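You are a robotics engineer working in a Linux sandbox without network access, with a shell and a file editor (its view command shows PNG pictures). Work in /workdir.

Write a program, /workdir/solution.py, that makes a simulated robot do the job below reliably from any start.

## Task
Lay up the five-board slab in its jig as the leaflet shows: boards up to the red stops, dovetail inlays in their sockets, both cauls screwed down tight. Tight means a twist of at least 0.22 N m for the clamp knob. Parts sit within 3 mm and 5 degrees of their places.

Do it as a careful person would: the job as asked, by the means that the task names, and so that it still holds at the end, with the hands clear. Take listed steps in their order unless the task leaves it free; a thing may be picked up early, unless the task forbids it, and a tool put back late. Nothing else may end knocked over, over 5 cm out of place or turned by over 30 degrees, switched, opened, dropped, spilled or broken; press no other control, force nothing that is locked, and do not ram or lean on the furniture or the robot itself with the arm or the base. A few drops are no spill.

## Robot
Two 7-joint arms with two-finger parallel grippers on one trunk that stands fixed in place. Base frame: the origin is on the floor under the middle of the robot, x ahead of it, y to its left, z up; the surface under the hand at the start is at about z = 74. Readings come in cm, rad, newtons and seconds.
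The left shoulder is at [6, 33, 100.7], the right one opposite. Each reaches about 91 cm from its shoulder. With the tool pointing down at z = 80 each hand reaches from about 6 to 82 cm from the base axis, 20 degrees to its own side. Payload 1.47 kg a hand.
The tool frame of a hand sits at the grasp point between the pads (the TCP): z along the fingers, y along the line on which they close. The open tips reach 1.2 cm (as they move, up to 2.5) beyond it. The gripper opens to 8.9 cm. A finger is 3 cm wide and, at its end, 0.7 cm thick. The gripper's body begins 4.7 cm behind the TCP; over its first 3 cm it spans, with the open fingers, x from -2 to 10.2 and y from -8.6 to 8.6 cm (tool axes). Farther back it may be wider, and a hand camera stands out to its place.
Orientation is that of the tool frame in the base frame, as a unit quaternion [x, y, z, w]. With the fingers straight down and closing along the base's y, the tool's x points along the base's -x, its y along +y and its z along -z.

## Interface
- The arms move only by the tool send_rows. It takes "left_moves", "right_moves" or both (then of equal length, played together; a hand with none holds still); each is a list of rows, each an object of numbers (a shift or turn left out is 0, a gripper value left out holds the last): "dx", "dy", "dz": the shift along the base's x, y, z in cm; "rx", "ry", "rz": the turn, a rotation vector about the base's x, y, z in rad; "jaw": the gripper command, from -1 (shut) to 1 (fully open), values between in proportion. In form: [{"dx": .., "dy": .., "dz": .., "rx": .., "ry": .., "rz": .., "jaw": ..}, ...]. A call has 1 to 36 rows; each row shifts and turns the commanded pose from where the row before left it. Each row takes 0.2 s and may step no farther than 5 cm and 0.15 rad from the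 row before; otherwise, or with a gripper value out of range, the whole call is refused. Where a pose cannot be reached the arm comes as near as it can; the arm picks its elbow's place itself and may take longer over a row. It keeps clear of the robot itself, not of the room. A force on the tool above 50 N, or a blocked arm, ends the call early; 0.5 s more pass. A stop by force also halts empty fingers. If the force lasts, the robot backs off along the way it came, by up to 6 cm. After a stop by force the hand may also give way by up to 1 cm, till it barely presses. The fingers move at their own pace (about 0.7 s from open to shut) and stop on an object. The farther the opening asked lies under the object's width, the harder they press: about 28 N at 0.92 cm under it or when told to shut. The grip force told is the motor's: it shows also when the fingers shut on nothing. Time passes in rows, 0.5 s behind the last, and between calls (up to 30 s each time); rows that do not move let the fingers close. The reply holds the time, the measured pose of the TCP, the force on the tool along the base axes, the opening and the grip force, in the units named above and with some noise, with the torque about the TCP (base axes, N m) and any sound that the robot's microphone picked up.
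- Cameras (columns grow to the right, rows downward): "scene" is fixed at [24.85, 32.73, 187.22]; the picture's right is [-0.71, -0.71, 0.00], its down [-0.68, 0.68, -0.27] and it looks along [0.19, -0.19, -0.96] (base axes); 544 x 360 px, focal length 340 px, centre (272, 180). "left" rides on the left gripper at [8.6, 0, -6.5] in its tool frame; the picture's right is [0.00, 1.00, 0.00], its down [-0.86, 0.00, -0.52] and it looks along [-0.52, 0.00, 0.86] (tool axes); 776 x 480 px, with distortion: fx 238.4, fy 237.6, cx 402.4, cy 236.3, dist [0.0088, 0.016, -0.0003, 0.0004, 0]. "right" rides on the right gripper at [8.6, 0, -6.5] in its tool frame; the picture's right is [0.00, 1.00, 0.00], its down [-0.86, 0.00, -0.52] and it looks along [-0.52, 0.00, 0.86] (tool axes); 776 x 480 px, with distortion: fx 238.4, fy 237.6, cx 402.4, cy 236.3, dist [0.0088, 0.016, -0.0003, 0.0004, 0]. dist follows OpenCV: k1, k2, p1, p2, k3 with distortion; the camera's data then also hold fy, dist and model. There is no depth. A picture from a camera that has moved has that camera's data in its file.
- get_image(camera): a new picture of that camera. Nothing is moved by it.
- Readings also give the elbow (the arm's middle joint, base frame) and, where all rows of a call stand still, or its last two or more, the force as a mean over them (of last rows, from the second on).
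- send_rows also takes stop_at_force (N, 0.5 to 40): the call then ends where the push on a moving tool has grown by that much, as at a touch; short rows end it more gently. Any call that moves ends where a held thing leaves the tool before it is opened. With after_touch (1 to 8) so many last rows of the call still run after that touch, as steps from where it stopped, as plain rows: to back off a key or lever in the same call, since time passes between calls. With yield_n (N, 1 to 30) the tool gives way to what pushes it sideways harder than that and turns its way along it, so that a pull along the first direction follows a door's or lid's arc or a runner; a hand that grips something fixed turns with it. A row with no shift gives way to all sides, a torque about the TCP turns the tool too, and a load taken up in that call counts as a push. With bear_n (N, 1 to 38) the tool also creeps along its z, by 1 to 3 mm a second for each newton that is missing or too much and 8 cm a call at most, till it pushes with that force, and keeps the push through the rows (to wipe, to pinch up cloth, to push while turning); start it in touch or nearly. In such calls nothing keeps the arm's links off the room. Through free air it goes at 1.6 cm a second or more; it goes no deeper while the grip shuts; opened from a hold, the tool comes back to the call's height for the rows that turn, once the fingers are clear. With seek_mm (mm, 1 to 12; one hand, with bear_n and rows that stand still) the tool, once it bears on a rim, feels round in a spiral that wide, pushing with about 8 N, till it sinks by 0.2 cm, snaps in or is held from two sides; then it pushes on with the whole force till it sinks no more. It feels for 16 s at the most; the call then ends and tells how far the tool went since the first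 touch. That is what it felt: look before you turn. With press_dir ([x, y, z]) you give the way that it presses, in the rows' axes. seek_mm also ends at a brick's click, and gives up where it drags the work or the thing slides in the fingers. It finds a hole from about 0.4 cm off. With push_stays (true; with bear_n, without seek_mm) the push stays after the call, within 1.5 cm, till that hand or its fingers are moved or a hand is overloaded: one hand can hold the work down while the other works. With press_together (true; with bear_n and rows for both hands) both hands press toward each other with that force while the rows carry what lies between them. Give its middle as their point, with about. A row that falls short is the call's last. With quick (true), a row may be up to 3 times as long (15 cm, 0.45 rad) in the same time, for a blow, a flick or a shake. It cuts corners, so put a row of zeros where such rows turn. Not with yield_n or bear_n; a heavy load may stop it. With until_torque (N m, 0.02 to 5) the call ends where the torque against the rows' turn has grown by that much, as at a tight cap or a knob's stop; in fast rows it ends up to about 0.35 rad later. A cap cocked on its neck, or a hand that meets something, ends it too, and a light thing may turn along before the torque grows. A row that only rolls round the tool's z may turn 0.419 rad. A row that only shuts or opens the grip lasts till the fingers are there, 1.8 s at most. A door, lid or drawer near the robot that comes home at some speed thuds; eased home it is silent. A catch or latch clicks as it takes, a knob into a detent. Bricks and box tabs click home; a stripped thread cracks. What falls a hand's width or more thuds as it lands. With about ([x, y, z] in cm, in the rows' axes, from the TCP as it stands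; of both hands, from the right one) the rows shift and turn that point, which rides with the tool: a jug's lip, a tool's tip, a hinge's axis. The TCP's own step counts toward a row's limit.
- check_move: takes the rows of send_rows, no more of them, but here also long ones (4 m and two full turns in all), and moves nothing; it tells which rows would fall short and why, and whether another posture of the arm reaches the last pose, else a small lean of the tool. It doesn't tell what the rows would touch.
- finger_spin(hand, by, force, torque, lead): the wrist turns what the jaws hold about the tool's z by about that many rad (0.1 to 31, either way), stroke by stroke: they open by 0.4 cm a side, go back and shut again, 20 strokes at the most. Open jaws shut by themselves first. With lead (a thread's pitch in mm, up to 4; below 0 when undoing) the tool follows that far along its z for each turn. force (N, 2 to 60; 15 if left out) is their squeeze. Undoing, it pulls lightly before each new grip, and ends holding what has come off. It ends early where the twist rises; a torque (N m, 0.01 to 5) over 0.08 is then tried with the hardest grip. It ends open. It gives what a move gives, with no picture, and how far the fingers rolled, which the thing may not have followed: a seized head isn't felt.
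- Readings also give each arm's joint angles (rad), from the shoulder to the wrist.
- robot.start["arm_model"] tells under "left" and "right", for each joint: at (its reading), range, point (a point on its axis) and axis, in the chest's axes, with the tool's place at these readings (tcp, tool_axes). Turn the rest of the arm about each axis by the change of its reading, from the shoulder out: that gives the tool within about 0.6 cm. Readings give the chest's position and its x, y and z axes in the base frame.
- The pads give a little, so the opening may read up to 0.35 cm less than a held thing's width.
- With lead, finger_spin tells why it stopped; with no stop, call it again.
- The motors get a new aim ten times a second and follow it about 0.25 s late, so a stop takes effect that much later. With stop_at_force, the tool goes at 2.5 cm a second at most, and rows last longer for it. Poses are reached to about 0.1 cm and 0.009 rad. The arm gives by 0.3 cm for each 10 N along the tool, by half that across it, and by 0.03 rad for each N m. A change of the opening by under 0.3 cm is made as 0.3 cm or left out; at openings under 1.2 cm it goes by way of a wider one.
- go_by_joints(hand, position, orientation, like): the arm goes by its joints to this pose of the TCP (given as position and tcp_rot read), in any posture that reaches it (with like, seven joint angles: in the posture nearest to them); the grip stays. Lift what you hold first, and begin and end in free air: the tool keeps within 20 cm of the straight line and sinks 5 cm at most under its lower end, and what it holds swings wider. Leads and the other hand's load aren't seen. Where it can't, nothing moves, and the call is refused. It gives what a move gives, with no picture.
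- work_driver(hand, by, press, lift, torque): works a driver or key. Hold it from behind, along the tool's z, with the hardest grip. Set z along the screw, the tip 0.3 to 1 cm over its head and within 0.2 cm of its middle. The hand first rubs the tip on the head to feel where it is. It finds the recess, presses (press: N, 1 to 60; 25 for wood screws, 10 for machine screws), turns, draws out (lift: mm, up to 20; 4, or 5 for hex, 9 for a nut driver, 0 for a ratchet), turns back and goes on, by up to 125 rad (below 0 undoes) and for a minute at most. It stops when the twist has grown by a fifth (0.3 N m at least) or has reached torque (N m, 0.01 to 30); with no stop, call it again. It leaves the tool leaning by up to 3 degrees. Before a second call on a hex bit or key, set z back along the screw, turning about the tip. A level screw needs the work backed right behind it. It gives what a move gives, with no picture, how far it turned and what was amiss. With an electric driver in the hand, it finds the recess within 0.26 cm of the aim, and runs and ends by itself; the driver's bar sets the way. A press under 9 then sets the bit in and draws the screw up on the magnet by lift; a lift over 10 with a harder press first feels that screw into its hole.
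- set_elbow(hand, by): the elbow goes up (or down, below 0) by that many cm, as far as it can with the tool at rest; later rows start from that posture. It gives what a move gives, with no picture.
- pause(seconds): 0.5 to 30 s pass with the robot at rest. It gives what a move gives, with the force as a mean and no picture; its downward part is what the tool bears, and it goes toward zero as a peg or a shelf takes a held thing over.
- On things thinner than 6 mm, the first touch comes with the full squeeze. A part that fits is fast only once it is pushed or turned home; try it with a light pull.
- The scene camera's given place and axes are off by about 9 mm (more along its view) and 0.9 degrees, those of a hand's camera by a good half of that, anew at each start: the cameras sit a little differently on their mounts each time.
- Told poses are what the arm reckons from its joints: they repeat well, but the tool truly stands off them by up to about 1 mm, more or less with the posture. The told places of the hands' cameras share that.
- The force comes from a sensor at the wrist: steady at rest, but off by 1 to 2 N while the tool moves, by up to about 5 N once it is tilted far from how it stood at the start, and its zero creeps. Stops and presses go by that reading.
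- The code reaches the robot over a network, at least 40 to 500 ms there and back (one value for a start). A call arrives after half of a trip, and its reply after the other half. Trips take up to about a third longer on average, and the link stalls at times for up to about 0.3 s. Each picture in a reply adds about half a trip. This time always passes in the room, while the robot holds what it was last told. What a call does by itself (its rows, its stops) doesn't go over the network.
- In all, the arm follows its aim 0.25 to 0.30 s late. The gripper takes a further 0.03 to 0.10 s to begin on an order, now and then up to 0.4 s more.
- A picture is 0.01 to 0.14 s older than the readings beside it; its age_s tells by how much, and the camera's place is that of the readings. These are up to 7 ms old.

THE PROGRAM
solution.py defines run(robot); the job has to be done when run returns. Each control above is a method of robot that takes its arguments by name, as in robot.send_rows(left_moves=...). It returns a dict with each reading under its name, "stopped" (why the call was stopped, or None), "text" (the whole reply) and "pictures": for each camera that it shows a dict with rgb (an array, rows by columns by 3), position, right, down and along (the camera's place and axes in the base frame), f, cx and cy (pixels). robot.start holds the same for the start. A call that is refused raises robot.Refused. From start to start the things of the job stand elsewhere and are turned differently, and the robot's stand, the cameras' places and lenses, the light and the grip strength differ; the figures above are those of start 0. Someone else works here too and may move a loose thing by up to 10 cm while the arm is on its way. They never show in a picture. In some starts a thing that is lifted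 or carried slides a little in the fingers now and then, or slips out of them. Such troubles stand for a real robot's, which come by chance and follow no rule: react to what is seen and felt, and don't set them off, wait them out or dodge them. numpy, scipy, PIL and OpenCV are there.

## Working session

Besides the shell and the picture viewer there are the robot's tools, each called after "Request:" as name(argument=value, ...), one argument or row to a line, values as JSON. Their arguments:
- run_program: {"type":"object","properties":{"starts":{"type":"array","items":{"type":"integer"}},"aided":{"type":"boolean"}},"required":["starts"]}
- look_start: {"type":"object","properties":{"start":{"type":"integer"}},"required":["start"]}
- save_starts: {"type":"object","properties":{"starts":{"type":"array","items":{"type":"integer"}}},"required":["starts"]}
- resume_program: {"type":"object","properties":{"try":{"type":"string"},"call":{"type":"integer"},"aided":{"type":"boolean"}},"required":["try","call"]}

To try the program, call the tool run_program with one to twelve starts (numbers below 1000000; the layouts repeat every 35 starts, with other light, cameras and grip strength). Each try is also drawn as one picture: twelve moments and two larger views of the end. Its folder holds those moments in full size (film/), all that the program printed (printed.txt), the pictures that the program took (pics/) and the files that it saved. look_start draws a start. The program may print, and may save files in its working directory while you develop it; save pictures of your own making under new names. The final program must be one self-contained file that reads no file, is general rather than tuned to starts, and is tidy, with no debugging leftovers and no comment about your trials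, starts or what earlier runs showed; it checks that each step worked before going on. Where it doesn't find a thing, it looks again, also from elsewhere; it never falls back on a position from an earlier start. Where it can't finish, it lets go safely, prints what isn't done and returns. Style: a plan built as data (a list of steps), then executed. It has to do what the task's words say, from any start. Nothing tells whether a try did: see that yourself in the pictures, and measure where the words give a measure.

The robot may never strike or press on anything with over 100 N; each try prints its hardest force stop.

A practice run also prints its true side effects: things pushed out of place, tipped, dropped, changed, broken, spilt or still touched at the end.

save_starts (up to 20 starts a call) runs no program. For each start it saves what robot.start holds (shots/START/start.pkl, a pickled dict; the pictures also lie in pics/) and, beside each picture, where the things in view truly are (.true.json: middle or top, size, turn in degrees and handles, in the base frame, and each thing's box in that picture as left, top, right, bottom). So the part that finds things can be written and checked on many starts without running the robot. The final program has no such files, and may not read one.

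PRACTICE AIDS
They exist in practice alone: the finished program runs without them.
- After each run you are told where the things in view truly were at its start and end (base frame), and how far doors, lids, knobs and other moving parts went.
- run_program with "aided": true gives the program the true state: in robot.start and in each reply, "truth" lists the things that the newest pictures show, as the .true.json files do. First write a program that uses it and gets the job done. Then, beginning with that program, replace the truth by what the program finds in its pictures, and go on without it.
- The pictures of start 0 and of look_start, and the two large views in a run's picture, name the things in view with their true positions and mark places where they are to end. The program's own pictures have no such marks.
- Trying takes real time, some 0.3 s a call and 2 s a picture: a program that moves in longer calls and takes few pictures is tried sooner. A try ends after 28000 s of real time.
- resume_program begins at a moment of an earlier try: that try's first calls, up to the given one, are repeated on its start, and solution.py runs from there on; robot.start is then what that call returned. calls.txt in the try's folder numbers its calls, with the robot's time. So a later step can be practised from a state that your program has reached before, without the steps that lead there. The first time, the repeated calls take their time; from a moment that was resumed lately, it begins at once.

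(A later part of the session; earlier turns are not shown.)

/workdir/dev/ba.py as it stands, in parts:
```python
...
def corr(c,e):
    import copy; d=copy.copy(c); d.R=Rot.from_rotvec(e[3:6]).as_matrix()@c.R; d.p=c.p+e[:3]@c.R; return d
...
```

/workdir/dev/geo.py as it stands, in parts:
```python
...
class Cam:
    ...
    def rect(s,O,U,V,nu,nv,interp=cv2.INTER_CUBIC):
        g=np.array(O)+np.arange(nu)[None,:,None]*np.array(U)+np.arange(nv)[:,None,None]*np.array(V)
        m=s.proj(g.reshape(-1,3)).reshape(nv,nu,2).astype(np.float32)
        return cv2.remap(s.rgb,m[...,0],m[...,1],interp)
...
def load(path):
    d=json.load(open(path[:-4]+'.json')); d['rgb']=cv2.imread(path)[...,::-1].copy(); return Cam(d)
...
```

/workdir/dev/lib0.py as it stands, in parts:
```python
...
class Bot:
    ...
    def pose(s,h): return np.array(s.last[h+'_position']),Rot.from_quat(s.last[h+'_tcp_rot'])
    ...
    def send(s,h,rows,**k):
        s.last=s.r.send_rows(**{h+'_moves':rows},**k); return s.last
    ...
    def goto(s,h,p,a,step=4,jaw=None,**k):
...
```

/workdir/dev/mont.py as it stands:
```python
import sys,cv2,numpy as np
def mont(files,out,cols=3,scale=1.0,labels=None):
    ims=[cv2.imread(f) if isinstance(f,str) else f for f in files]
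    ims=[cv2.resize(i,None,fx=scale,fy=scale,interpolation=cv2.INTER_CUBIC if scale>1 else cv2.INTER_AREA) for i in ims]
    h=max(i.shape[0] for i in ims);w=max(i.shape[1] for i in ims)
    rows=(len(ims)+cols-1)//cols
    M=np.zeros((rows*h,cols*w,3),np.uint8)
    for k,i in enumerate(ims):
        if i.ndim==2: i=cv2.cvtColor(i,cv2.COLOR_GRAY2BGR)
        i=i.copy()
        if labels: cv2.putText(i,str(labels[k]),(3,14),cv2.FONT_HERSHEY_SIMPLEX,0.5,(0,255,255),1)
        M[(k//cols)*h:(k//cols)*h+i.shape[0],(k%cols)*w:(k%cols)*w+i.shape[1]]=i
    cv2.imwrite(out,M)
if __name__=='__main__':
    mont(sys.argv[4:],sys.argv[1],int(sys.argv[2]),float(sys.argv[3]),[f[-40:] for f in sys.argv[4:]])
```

Request:
run_program(
  starts=[0],
)

```text
start 0: the program ran to its end; ended at 129 s after 110 calls; force stops 0; side effects: none; picture: runs/006_start0/film.png
truly, at the start (base frame, cm): grey slab board middle [45.8, 38.3, 75.0], turned -95.0 degrees; dovetail inlay middle [36.9, -47.8, 75.2], turned -168.0 degrees; dovetail inlay middle [31.8, -22.6, 75.2], turned -141.0 degrees; pink slab board middle [60.9, 38.3, 75.0], turned -93.0 degrees; dovetail inlay middle [72.0, -15.4, 75.2], turned -31.0 degrees; dovetail inlay middle [65.5, -34.0, 75.2], turned 158.0 degrees; cream slab board middle [30.0, 38.7, 75.0], turned -97.0 degrees; dovetail inlay middle [54.8, -24.9, 75.2], turned 22.0 degrees; red slab board middle [53.2, 41.5, 75.0], turned 91.0 degrees; dovetail inlay middle [57.3, -30.7, 75.2], turned 9.0 degrees; dovetail inlay middle [46.6, -24.0, 75.2], turned 69.0 degrees; brown slab board middle [38.0, 39.3, 75.0], turned -92.0 degrees; clamping caul middle [48.0, -7.8, 75.0], turned -96.0 degrees; clamping caul middle [45.5, -15.7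, 75.0], turned -90.0 degrees; clamp knob middle [33.7, -28.9, 75.0], turned -156.0 degrees; clamp knob middle [49.5, -39.2, 75.0], turned 98.0 degrees
truly, at the end (base frame, cm): grey slab board middle [45.8, 38.3, 75.0], turned -95.0 degrees; dovetail inlay middle [36.9, -47.8, 75.2], turned -168.0 degrees; dovetail inlay middle [31.8, -22.6, 75.2], turned -141.0 degrees; pink slab board middle [60.9, 38.3, 75.0], turned -93.0 degrees; dovetail inlay middle [72.0, -15.4, 75.2], turned -31.0 degrees; dovetail inlay middle [65.5, -34.0, 75.2], turned 158.0 degrees; cream slab board middle [30.0, 38.7, 75.0], turned -97.0 degrees; dovetail inlay middle [54.8, -24.9, 75.2], turned 22.0 degrees; red slab board middle [53.2, 41.5, 75.0], turned 91.0 degrees; dovetail inlay middle [57.3, -30.7, 75.2], turned 9.0 degrees; dovetail inlay middle [46.6, -24.0, 75.2], turned 69.0 degrees; brown slab board middle [38.0, 39.3, 75.0], turned -92.0 degrees; clamping caul middle [48.0, -7.8, 75.0], turned -96.0 degrees; clamping caul middle [45.5, -15.7, 75.0], turned -90.0 degrees; clamp knob middle [33.7, -28.9, 75.0], turned -156.0 degrees; clamp knob middle [49.5, -39.2, 75.0], turned 98.0 degrees
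pose)', 'right hand would fall short': 'row 2 (row 2: joint 7 at its end (1 is at the shoulder); short by 0.0 cm and 0.07 rad; another posture of the arm reaches the last pose)', 'pictures': {}}
    right [48.04, 9.53, 76.38] [ 0.1 -0.  -0.2] F [0.1, -0.2, 0.6] T [0.01, 0.03, 0.0] w 8.88 0.1 None t 56.1
    right [48.0, 9.55, 77.01] [ 0.1 -0.  -0.2] F [0.2, -0.1, 0.6] T [-0.01, 0.04, 0.02] w 7.08 0.1 None t 64.0
    right [47.97, 9.55, 77.3] [ 0.1 -0.1 -0.3] F [0.5, 0.2, 0.3] T [-0.04, 0.11, 0.0] w 5.8 0.1 None t 71.3
    right [48.07, 9.46, 77.51] [ 0.1  0.2 -0. ] F [-0.1, 0.4, -0.1] T [-0.04, 0.04, -0.02] w 4.4 0.1 None t 78.3
    right [48.05, 9.52, 77.6] [-0.1  0.  -0.1] F [0.0, 0.1, -0.1] T [0.01, 0.0, 0.0] w 3.6 0.1 None t 84.6
    right [48.05, 9.57, 77.64] [-0.1  0.  -0.1] F [0.3, -0.2, -0.2] T [0.03, 0.07, 0.01] w 2.88 0.0 None t 90.8
    right [48.06, 9.53, 77.66] [-0.1  0.  -0.1] F [0.0, 0.3, -0.2] T [-0.03, 0.02, 0.01] w 2.0 0.0 None t 97.0
    right [48.08, 9.56, 77.6] [0.  0.1 0. ] F [0.4, 0.2, 0.0] T [-0.01, 0.08, 0.01] w 0.0 22.9 None t 103.5
  down right [48.09, 9.57, 77.59] [ 0. -0.  0.] F [0.3, -0.2, 2.4] T [-0.04, 0.13, 0.01] w 0.0 22.9 None t 104.7
  down right [48.08, 9.57, 77.6] [-0.   0.1  0.1] F [1.2, 0.5, 3.4] T [0.0, 0.12, 0.01] w 0.0 22.5 None t 106.0
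  down right [48.09, 9.57, 77.59] [-0.   0.1  0.1] F [0.4, -0.1, 5.0] T [-0.03, 0.13, 0.02] w 0.0 22.3 None t 107.2
   settle [-0.02  0.    0.  ]
clock: 125.3
left_position: [50.08, 12.2, 106.74]
left_tcp_rot: [0.429, -0.433, 0.561, 0.561]
left_force: [0.1, -0.1, -0.3]
left_wrist_torque: [-0.07, [1.773, 0.614, -1.583, 1.939, 0.642, 1.281, 1.546] [7.8, -15.48, 124.69]
clock: 126.7
left_position: [50.07, 12.17, 106.74]
left_tcp_rot: [0.429, -0.433, 0.561, 0.561]
left_force: [-0.3, -0.1, -0.3]
left_wrist_torque: [-0.0 [1.536, 0.164, -1.145, 1.972, 0.162, 1.112, 1.894] [10.99, -26.31, 129.31]
 {'stopped': 'the jaws are shut, and hold nothing', 'clock': 129.4, 'right_position': [50.06, -12.0, 96.05], 'right_tcp_rot': [-0.706, 0.708, 0.0, -0.003], 'right_force': [0.1, 0.2, -0.2], 'right_mean force': [0.13, 0.32, -0.17], 'right_wrist_torque': [-0.03, 0.03, 0.01], 'right_gripper_width': 0.0, 'right_gripper_force': 22.9, 'right_joint angles': [1.538, 0.164, -1.147, 1.972, 0.164, 1.112, 1.894], 'right_elbow': [10.99, -26.31, 129.31], 'chest position': [-0.01, 0.0, 100.72], 'chest axes': [[1.0, 0.0, 0.0], [0.0, 1.0, 0.0], [0.0, 0.0, 1.0]], 'fingers rolled': 0.0, 'strokes': 0, 'pictures': {}}
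```

```bash
cd /workdir; d=$(ls -d runs/* | tail -1); echo $d;  head -53 $d/printed.txt | sed -E 's/ +/ /g' | cut -c1-500; python3 dev/mont.py view/m.png 3 0.8 $(ls $d/pics/*left.png | tail -4) $(ls $d/pics/*right.png | sed -n '6p;9p')
```

```text
runs/006_start0
at [44.98, 9.49, 90.0] [ 0. -0.23 0. ] 9.7
zero [44.99, 9.53, 90.0] [ 0.11 -0.11 0.23] 10.6
zero [44.99, 9.53, 90.01] [ 0.11 -0.11 0.23] 11.8
('dx', 0.03) [44.99, 9.53, 90.0] [ 0.11 -0.11 0.23] 12.7
('dx', 0.03) [44.99, 9.53, 90.0] [ 0.11 -0.11 0.23] 13.5
('dx', 0.03) [44.99, 9.53, 90.0] [ 0.11 -0.11 0.23] 14.4
('dx', 0.03) [45.14, 9.56, 89.99] [ 0.11 -0.11 0.23] 15.2
('dx', -0.03) [45.14, 9.56, 90.0] [ 0.11 -0.11 0.23] 16.1
('dx', -0.03) [44.99, 9.56, 90.0] [ 0.11 -0.11 0.23] 16.9
('dx', -0.03) [45.0, 9.55, 89.99] [ 0.11 -0.11 0.23] 17.8
('dx', -0.03) [45.01, 9.55, 90.0] [ 0.11 -0.11 0.23] 18.6
('dy', 0.03) [45.0, 9.55, 90.0] [ 0.11 -0.11 0.23] 19.5
('dy', 0.03) [45.0, 9.55, 90.0] [ 0.11 -0.11 0.23] 20.3
('dy', 0.03) [44.98, 9.69, 89.97] [ 0.11 -0.11 0.23] 21.2
('dy', 0.03) [44.99, 9.69, 89.97] [ 0.11 -0.11 0.23] 22.0
('dy', -0.03) [44.99, 9.69, 89.97] [ 0.11 -0.11 0.23] 22.9
('dy', -0.03) [44.98, 9.56, 90.0] [ 0.11 -0.11 0.23] 23.7
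('dy', -0.03) [44.97, 9.56, 89.99] [ 0.11 -0.11 0.23] 24.6
('dy', -0.03) [44.97, 9.56, 89.99] [ 0.11 -0.11 0.23] 25.4
('rz', 0.002) [44.97, 9.56, 89.99] [ 0.11 -0.11 0.23] 26.3
('rz', 0.002) [44.97, 9.56, 89.99] [ 0.11 -0.11 0.23] 27.1
('rz', 0.002) [44.96, 9.56, 89.98] [ 0.57 -0.11 0.23] 28.0
('rz', 0.002) [44.97, 9.56, 89.99] [ 0.57 -0.11 0.23] 28.8
('rz', -0.002) [44.97, 9.56, 89.99] [ 0.57 -0.11 0.23] 29.7
('rz', -0.002) [44.97, 9.56, 89.99] [ 0.57 -0.11 0.23] 30.5
('rz', -0.002) [44.97, 9.56, 89.99] [ 0.11 -0.11 0.23] 31.4
('rz', -0.002) [44.96, 9.56, 89.99] [ 0.11 -0.11 0.23] 32.2
([50, 5, 88], [40]) [50.0, 4.96, 88.05] [39.88 -0.07 0.15] 34.2
([50, 5, 88], [40]) [50.05, 5.06, 87.93] [40.39 -0.12 -0.32] 35.1
([50, 5, 88], [40]) [49.97, 4.98, 88.08] [39.77 -0.07 0.15] 35.9
([50, 5, 88], [40]) [49.99, 4.97, 87.95] [39.77 -0.07 0.15] 36.8
([42, 12, 86], [-40]) [41.99, 12.05, 86.01] [-39.77 0.15 -0.07] 39.9
([42, 12, 86], [-40]) [42.0, 12.04, 86.0] [-39.77 0.15 -0.07] 40.7
([42, 12, 86], [-40]) [41.94, 11.93, 86.02] [-40.35 0.22 0.08] 41.5
([42, 12, 86], [-40]) [42.02, 12.03, 86.0] [-3.977e+01 -3.600e-01 -1.000e-02] 42.4
([48, 9, 86], [0]) [48.06, 9.05, 85.94] [ 0.34 -0. -0.34] 44.3
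([48, 9, 86], [0]) [47.99, 8.9, 86.03] [-0.34 -0. 0.46] 45.1
([48, 9, 86], [0]) [47.98, 9.08, 86.05] [ 0.11 -0. -0.34] 46.0
([48, 9, 86], [0]) [48.03, 9.0, 85.9] [-0.46 0.34 0. ] 46.8
{'stopped': None, 'text': 'right hand would fall short: row 2 (row 2: the arm is stretched; short by 33.8 cm and 0.0 rad; no clear posture reaches the last pose from here)', 'right hand would fall short': 'row 2 (row 2: the arm is stretched; short by 33.8 cm and 0.0 rad; no clear posture reaches the last pose from here)', 'pictures': {}}
{'stopped': None, 'text': 'every row is in reach', 'every row is in reach': '', 'pictures': {}}
{'stopped': None, 'text': 'right hand would fall short: row 2 (row 2: joint 7 at its end (1 is at the shoulder); short by 0.0 cm and 0.07 rad; another posture of the arm reaches the last pose)', 'right hand would fall short': 'row 2 (row 2: joint 7 at its end (1 is at the shoulder); short by 0.0 cm and 0.07 rad; another posture of the arm reaches the last pose)', 'pictures': {}}
 right [48.04, 9.53, 76.38] [ 0.1 -0. -0.2] F [0.1, -0.2, 0.6] T [0.01, 0.03, 0.0] w 8.88 0.1 None t 56.1
 right [48.0, 9.55, 77.01] [ 0.1 -0. -0.2] F [0.2, -0.1, 0.6] T [-0.01, 0.04, 0.02] w 7.08 0.1 None t 64.0
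 right [47.97, 9.55, 77.3] [ 0.1 -0.1 -0.3] F [0.5, 0.2, 0.3] T [-0.04, 0.11, 0.0] w 5.8 0.1 None t 71.3
 right [48.07, 9.46, 77.51] [ 0.1 0.2 -0. ] F [-0.1, 0.4, -0.1] T [-0.04, 0.04, -0.02] w 4.4 0.1 None t 78.3
 right [48.05, 9.52, 77.6] [-0.1 0. -0.1] F [0.0, 0.1, -0.1] T [0.01, 0.0, 0.0] w 3.6 0.1 None t 84.6
 right [48.05, 9.57, 77.64] [-0.1 0. -0.1] F [0.3, -0.2, -0.2] T [0.03, 0.07, 0.01] w 2.88 0.0 None t 90.8
 right [48.06, 9.53, 77.66] [-0.1 0. -0.1] F [0.0, 0.3, -0.2] T [-0.03, 0.02, 0.01] w 2.0 0.0 None t 97.0
 right [48.08, 9.56, 77.6] [0. 0.1 0. ] F [0.4, 0.2, 0.0] T [-0.01, 0.08, 0.01] w 0.0 22.9 None t 103.5
 down right [48.09, 9.57, 77.59] [ 0. -0. 0.] F [0.3, -0.2, 2.4] T [-0.04, 0.13, 0.01] w 0.0 22.9 None t 104.7
 down right [48.08, 9.57, 77.6] [-0. 0.1 0.1] F [1.2, 0.5, 3.4] T [0.0, 0.12, 0.01] w 0.0 22.5 None t 106.0
 down right [48.09, 9.57, 77.59] [-0. 0.1 0.1] F [0.4, -0.1, 5.0] T [-0.03, 0.13, 0.02] w 0.0 22.3 None t 107.2
```

View /workdir/view/m.png

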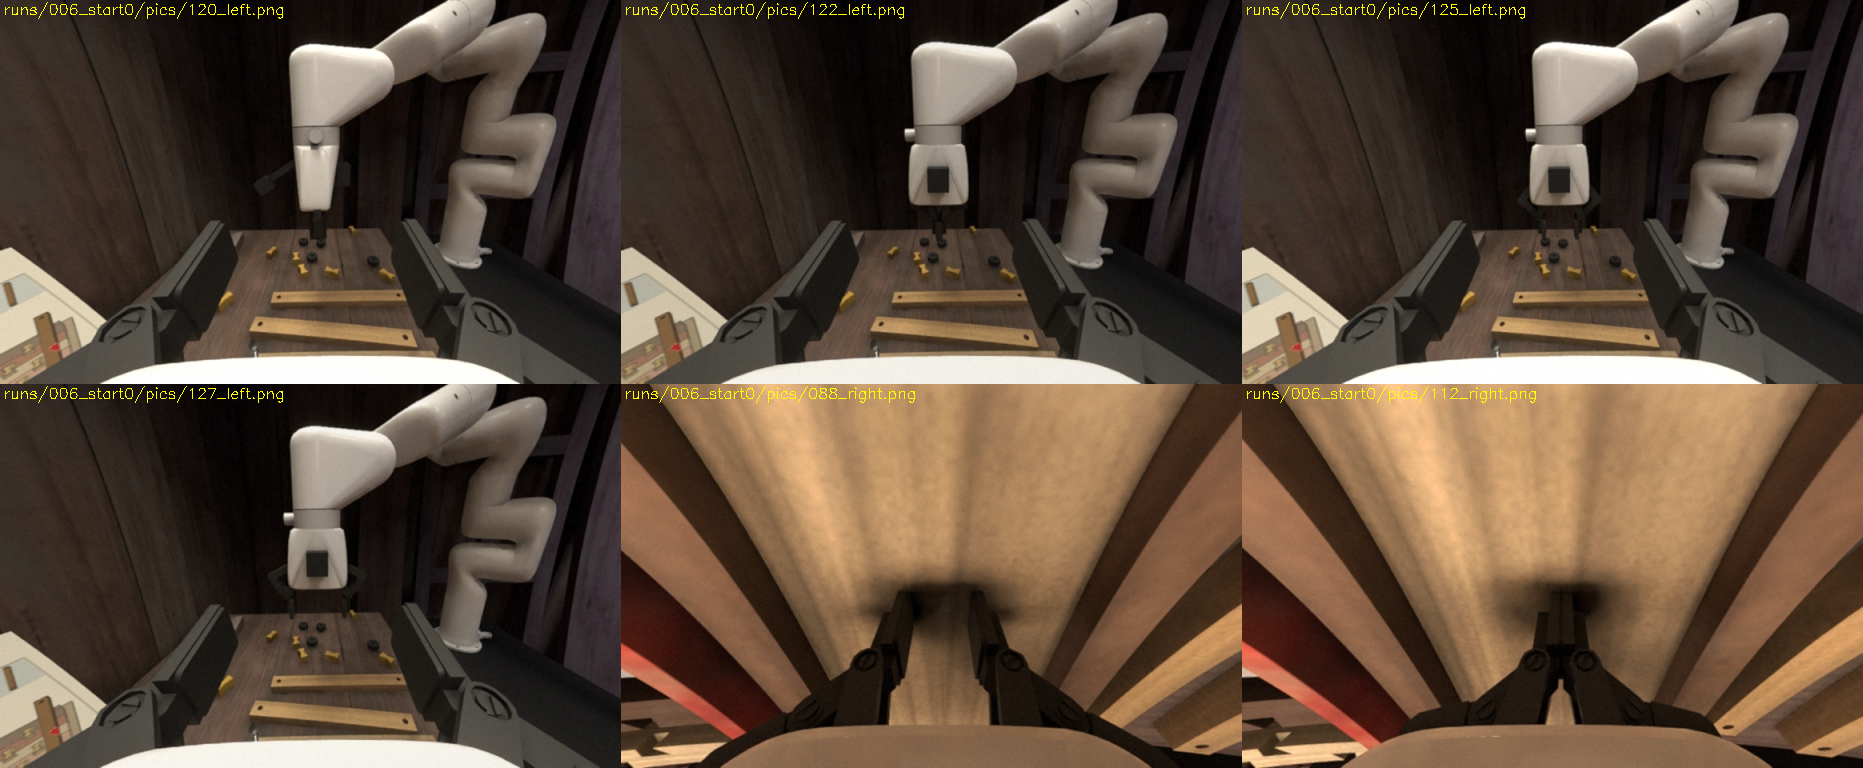

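```bash
cd /workdir/dev; python3 -c "
from geo import *
from ba import corr
from mont import mont
*_,eL,eR=pickle.load(open('cal0.pkl','rb'))
d='../runs/006_start0/pics/';ims=[]
for f in ('120','122','125','127'):
    c=corr(load(d+f+'_left.png'),eL);r=0.05
    t=c.rect([63,-12,122],[-r,0,0],[0,0,-r],460,600)[...,::-1]
    t=(255*(t/255.)**0.5).astype(np.uint8).copy()
    for k in range(-10,13,2): u=int((13-k)/r);cv2.line(t,(u,585),(u,600),(0,255,255));cv2.putText(t,str(k),(u-6,580),0,.35,(0,255,255))
    for k in range(-2,26,2): v=int((26-k)/r);cv2.line(t,(0,v),(10,v),(0,255,255));cv2.putText(t,str(k),(12,v+4),0,.35,(0,255,255))
    ims.append(t)
mont(ims,'../view/m.png',4)
from scipy.spatial.transform import Rotation as Rot
for h in ('left','right'):
  o=[]
  for s in range(35):
    d=pickle.load(open(f'../shots/{s}/start.pkl','rb'));c=Cam(d['pictures'][h]);R=Rot.from_quat(d[h+'_tcp_rot']).as_matrix()
    o.append(np.r_[(c.p-d[h+'_position'])@R,(c.R@R).ravel()])
  print(np.mean(o,0).round(4),np.std(o,0).round(4))
"
cd ..; cat dev/lib0.py - > solution.py <<'E'
def run(robot):
    b=Bot(robot)
    h='right'
    b.goto('right',[48,-15,100],[90])
    b.goto('right',[50,-10,92],[70])
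    for k,i in (('dx',0),('dy',1),('dz',2)):
        o=[];p=b.pose(h)[0][i]
        for s in [1]*18+[-1]*10: b.send(h,[{k:0.025*s}]);o.append(int(round(100*(b.pose(h)[0][i]-p))))
        print(k,p,*o)
    for kw in (dict(stop_at_force=5),dict(yield_n=10)):
        o=[];p=b.pose(h)[0][0]
        for s in [1]*14: b.send(h,[{'dx':0.025*s}],**kw);o.append(int(round(100*(b.pose(h)[0][0]-p))))
        print(kw,p,*o)
    o=[];p=b.pose(h)[0][0]
    for s in [1]*14: b.send(h,[{'dx':0.025*s,'dz':1},{'dz':-1}]);o.append(int(round(100*(b.pose(h)[0][0]-p))))
    print('bounce',p,*o)
    o=[];R=b.pose(h)[1]
    for s in [1]*16: b.send(h,[{'rz':0.002*s}]);o.append(int(round(1000*((b.pose(h)[1]*R.inv()).as_rotvec()[2]))))
    print('rz',*o)
E
```

```text
[ 8.6266e+00  8.8000e-03 -6.4583e+00 -1.0000e-04  1.0000e+00  0.0000e+00
 -8.5590e-01 -1.0000e-04 -5.1710e-01 -5.1710e-01 -1.0000e-04  8.5590e-01] [0.0715 0.0395 0.0975 0.0011 0.     0.0009 0.0005 0.0012 0.0009 0.0009
 0.0008 0.0005]
[ 8.6303e+00  1.4500e-02 -6.4580e+00 -2.0000e-04  1.0000e+00 -1.0000e-04
 -8.5590e-01 -2.0000e-04 -5.1720e-01 -5.1720e-01 -0.0000e+00  8.5590e-01] [0.0494 0.0405 0.016  0.0011 0.     0.001  0.0005 0.0012 0.0009 0.0009
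 0.001  0.0005]
```

Request:
run_program(
  starts=[0,9],
)

```text
start 0: the program ran to its end; ended at 128 s after 144 calls; force stops 0; side effects: none; picture: runs/007_start0/film.png
truly, at the start (base frame, cm): grey slab board middle [45.8, 38.3, 75.0], turned -95.0 degrees; dovetail inlay middle [36.9, -47.8, 75.2], turned -168.0 degrees; dovetail inlay middle [31.8, -22.6, 75.2], turned -141.0 degrees; pink slab board middle [60.9, 38.3, 75.0], turned -93.0 degrees; dovetail inlay middle [72.0, -15.4, 75.2], turned -31.0 degrees; dovetail inlay middle [65.5, -34.0, 75.2], turned 158.0 degrees; cream slab board middle [30.0, 38.7, 75.0], turned -97.0 degrees; dovetail inlay middle [54.8, -24.9, 75.2], turned 22.0 degrees; red slab board middle [53.2, 41.5, 75.0], turned 91.0 degrees; dovetail inlay middle [57.3, -30.7, 75.2], turned 9.0 degrees; dovetail inlay middle [46.6, -24.0, 75.2], turned 69.0 degrees; brown slab board middle [38.0, 39.3, 75.0], turned -92.0 degrees; clamping caul middle [48.0, -7.8, 75.0], turned -96.0 degrees; clamping caul middle [45.5, -15.7, 75.0], turned -90.0 degrees; clamp knob middle [33.7, -28.9, 75.0], turned -156.0 degrees; clamp knob middle [49.5, -39.2, 75.0], turned 98.0 degrees
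truly, at the end (base frame, cm): grey slab board middle [45.8, 38.3, 75.0], turned -95.0 degrees; dovetail inlay middle [36.9, -47.8, 75.2], turned -168.0 degrees; dovetail inlay middle [31.8, -22.6, 75.2], turned -141.0 degrees; pink slab board middle [60.9, 38.3, 75.0], turned -93.0 degrees; dovetail inlay middle [72.0, -15.4, 75.2], turned -31.0 degrees; dovetail inlay middle [65.5, -34.0, 75.2], turned 158.0 degrees; cream slab board middle [30.0, 38.7, 75.0], turned -97.0 degrees; dovetail inlay middle [54.8, -24.9, 75.2], turned 22.0 degrees; red slab board middle [53.2, 41.5, 75.0], turned 91.0 degrees; dovetail inlay middle [57.3, -30.7, 75.2], turned 9.0 degrees; dovetail inlay middle [46.6, -24.0, 75.2], turned 69.0 degrees; brown slab board middle [38.0, 39.3, 75.0], turned -92.0 degrees; clamping caul middle [48.0, -7.8, 75.0], turned -96.0 degrees; clamping caul middle [45.5, -15.7, 75.0], turned -90.0 degrees; clamp knob middle [33.7, -28.9, 75.0], turned -156.0 degrees; clamp knob middle [49.5, -39.2, 75.0], turned 98.0 degrees
dx 49.89 -1 -1 13 12 12 12 12 12 12 25 27 26 26 26 26 26 41 41 40 40 28 28 28 28 28 28 28 12
dy -9.98 -1 -1 7 7 7 7 14 13 13 21 21 22 21 21 29 28 35 35 35 35 35 28 29 20 21 21 21 21
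dz 92.01 11 8 9 9 9 9 19 18 18 18 30 30 30 30 30 40 40 39 40 40 40 29 31 31 31 31 18 19
{'stop_at_force': 5} 50.02 0 15 14 14 14 14 14 14 29 27 27 28 27 27
{'yield_n': 10} 50.29 1 16 14 15 15 14 15 15 31 30 30 30 30 30
bounce 50.59 6 11 8 10 13 14 13 22 23 22 23 24 32 31
rz 0 0 10 10 10 10 10 20 20 20 20 27 27 27 27 27

start 9: the program ran to its end; ended at 140 s after 144 calls; force stops 0; side effects: none; picture: runs/007_start9/film.png
truly, at the start (base frame, cm): grey slab board middle [60.8, 41.5, 75.0], turned -89.0 degrees; dovetail inlay middle [61.7, -37.1, 75.2], turned 152.0 degrees; dovetail inlay middle [43.4, -0.7, 75.2], turned 11.0 degrees; pink slab board middle [78.1, 28.7, 75.0], turned 93.0 degrees; dovetail inlay middle [79.5, -18.9, 75.2], turned -92.0 degrees; dovetail inlay middle [56.7, -31.1, 75.2], turned 6.0 degrees; cream slab board middle [46.0, 40.6, 75.0], turned -89.0 degrees; dovetail inlay middle [80.0, -25.8, 75.2], turned -68.0 degrees; red slab board middle [68.2, 41.5, 75.0], turned 91.0 degrees; dovetail inlay middle [52.4, -29.8, 75.2], turned -180.0 degrees; dovetail inlay middle [81.4, 4.6, 75.2], turned -34.0 degrees; brown slab board middle [52.9, 50.9, 75.0], turned 93.0 degrees; clamping caul middle [62.5, -8.1, 75.0], turned -89.0 degrees; clamping caul middle [60.1, -13.8, 75.0], turned -91.0 degrees; clamp knob middle [46.2, -32.3, 75.0], turned 155.0 degrees; clamp knob middle [74.8, -35.1, 75.0], turned 98.0 degrees
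truly, at the end (base frame, cm): grey slab board middle [60.8, 41.5, 75.0], turned -89.0 degrees; dovetail inlay middle [61.7, -37.1, 75.2], turned 152.0 degrees; dovetail inlay middle [43.4, -0.7, 75.2], turned 11.0 degrees; pink slab board middle [78.1, 28.7, 75.0], turned 93.0 degrees; dovetail inlay middle [79.5, -18.9, 75.2], turned -92.0 degrees; dovetail inlay middle [56.7, -31.1, 75.2], turned 6.0 degrees; cream slab board middle [46.0, 40.6, 75.0], turned -89.0 degrees; dovetail inlay middle [80.0, -25.8, 75.2], turned -68.0 degrees; red slab board middle [68.2, 41.5, 75.0], turned 91.0 degrees; dovetail inlay middle [52.4, -29.8, 75.2], turned -180.0 degrees; dovetail inlay middle [81.4, 4.6, 75.2], turned -34.0 degrees; brown slab board middle [52.9, 50.9, 75.0], turned 93.0 degrees; clamping caul middle [62.5, -8.1, 75.0], turned -89.0 degrees; clamping caul middle [60.1, -13.8, 75.0], turned -91.0 degrees; clamp knob middle [46.2, -32.3, 75.0], turned 155.0 degrees; clamp knob middle [74.8, -35.1, 75.0], turned 98.0 degrees
dx 50.03 2 2 2 2 7 8 16 16 16 16 25 25 26 26 30 29 37 37 37 37 28 28 28 25 24 24 14 13
dy -9.97 0 0 0 14 14 14 14 14 14 14 23 27 27 27 27 27 36 35 35 35 27 28 28 28 28 28 13 14
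dz 92.02 0 0 0 13 12 12 12 12 19 18 18 18 18 32 31 31 31 31 31 31 31 31 31 20 23 22 23 10
{'stop_at_force': 5} 50.17 2 2 2 13 12 17 16 16 16 26 25 25 25 30
{'yield_n': 10} 50.47 -1 -1 10 9 9 9 9 20 20 20 20 20 20 20
bounce 50.67 11 15 15 13 20 21 23 24 32 28 32 29 34 37
rz 0 0 10 10 10 10 17 17 17 17 17 27 27 27 27 27
```

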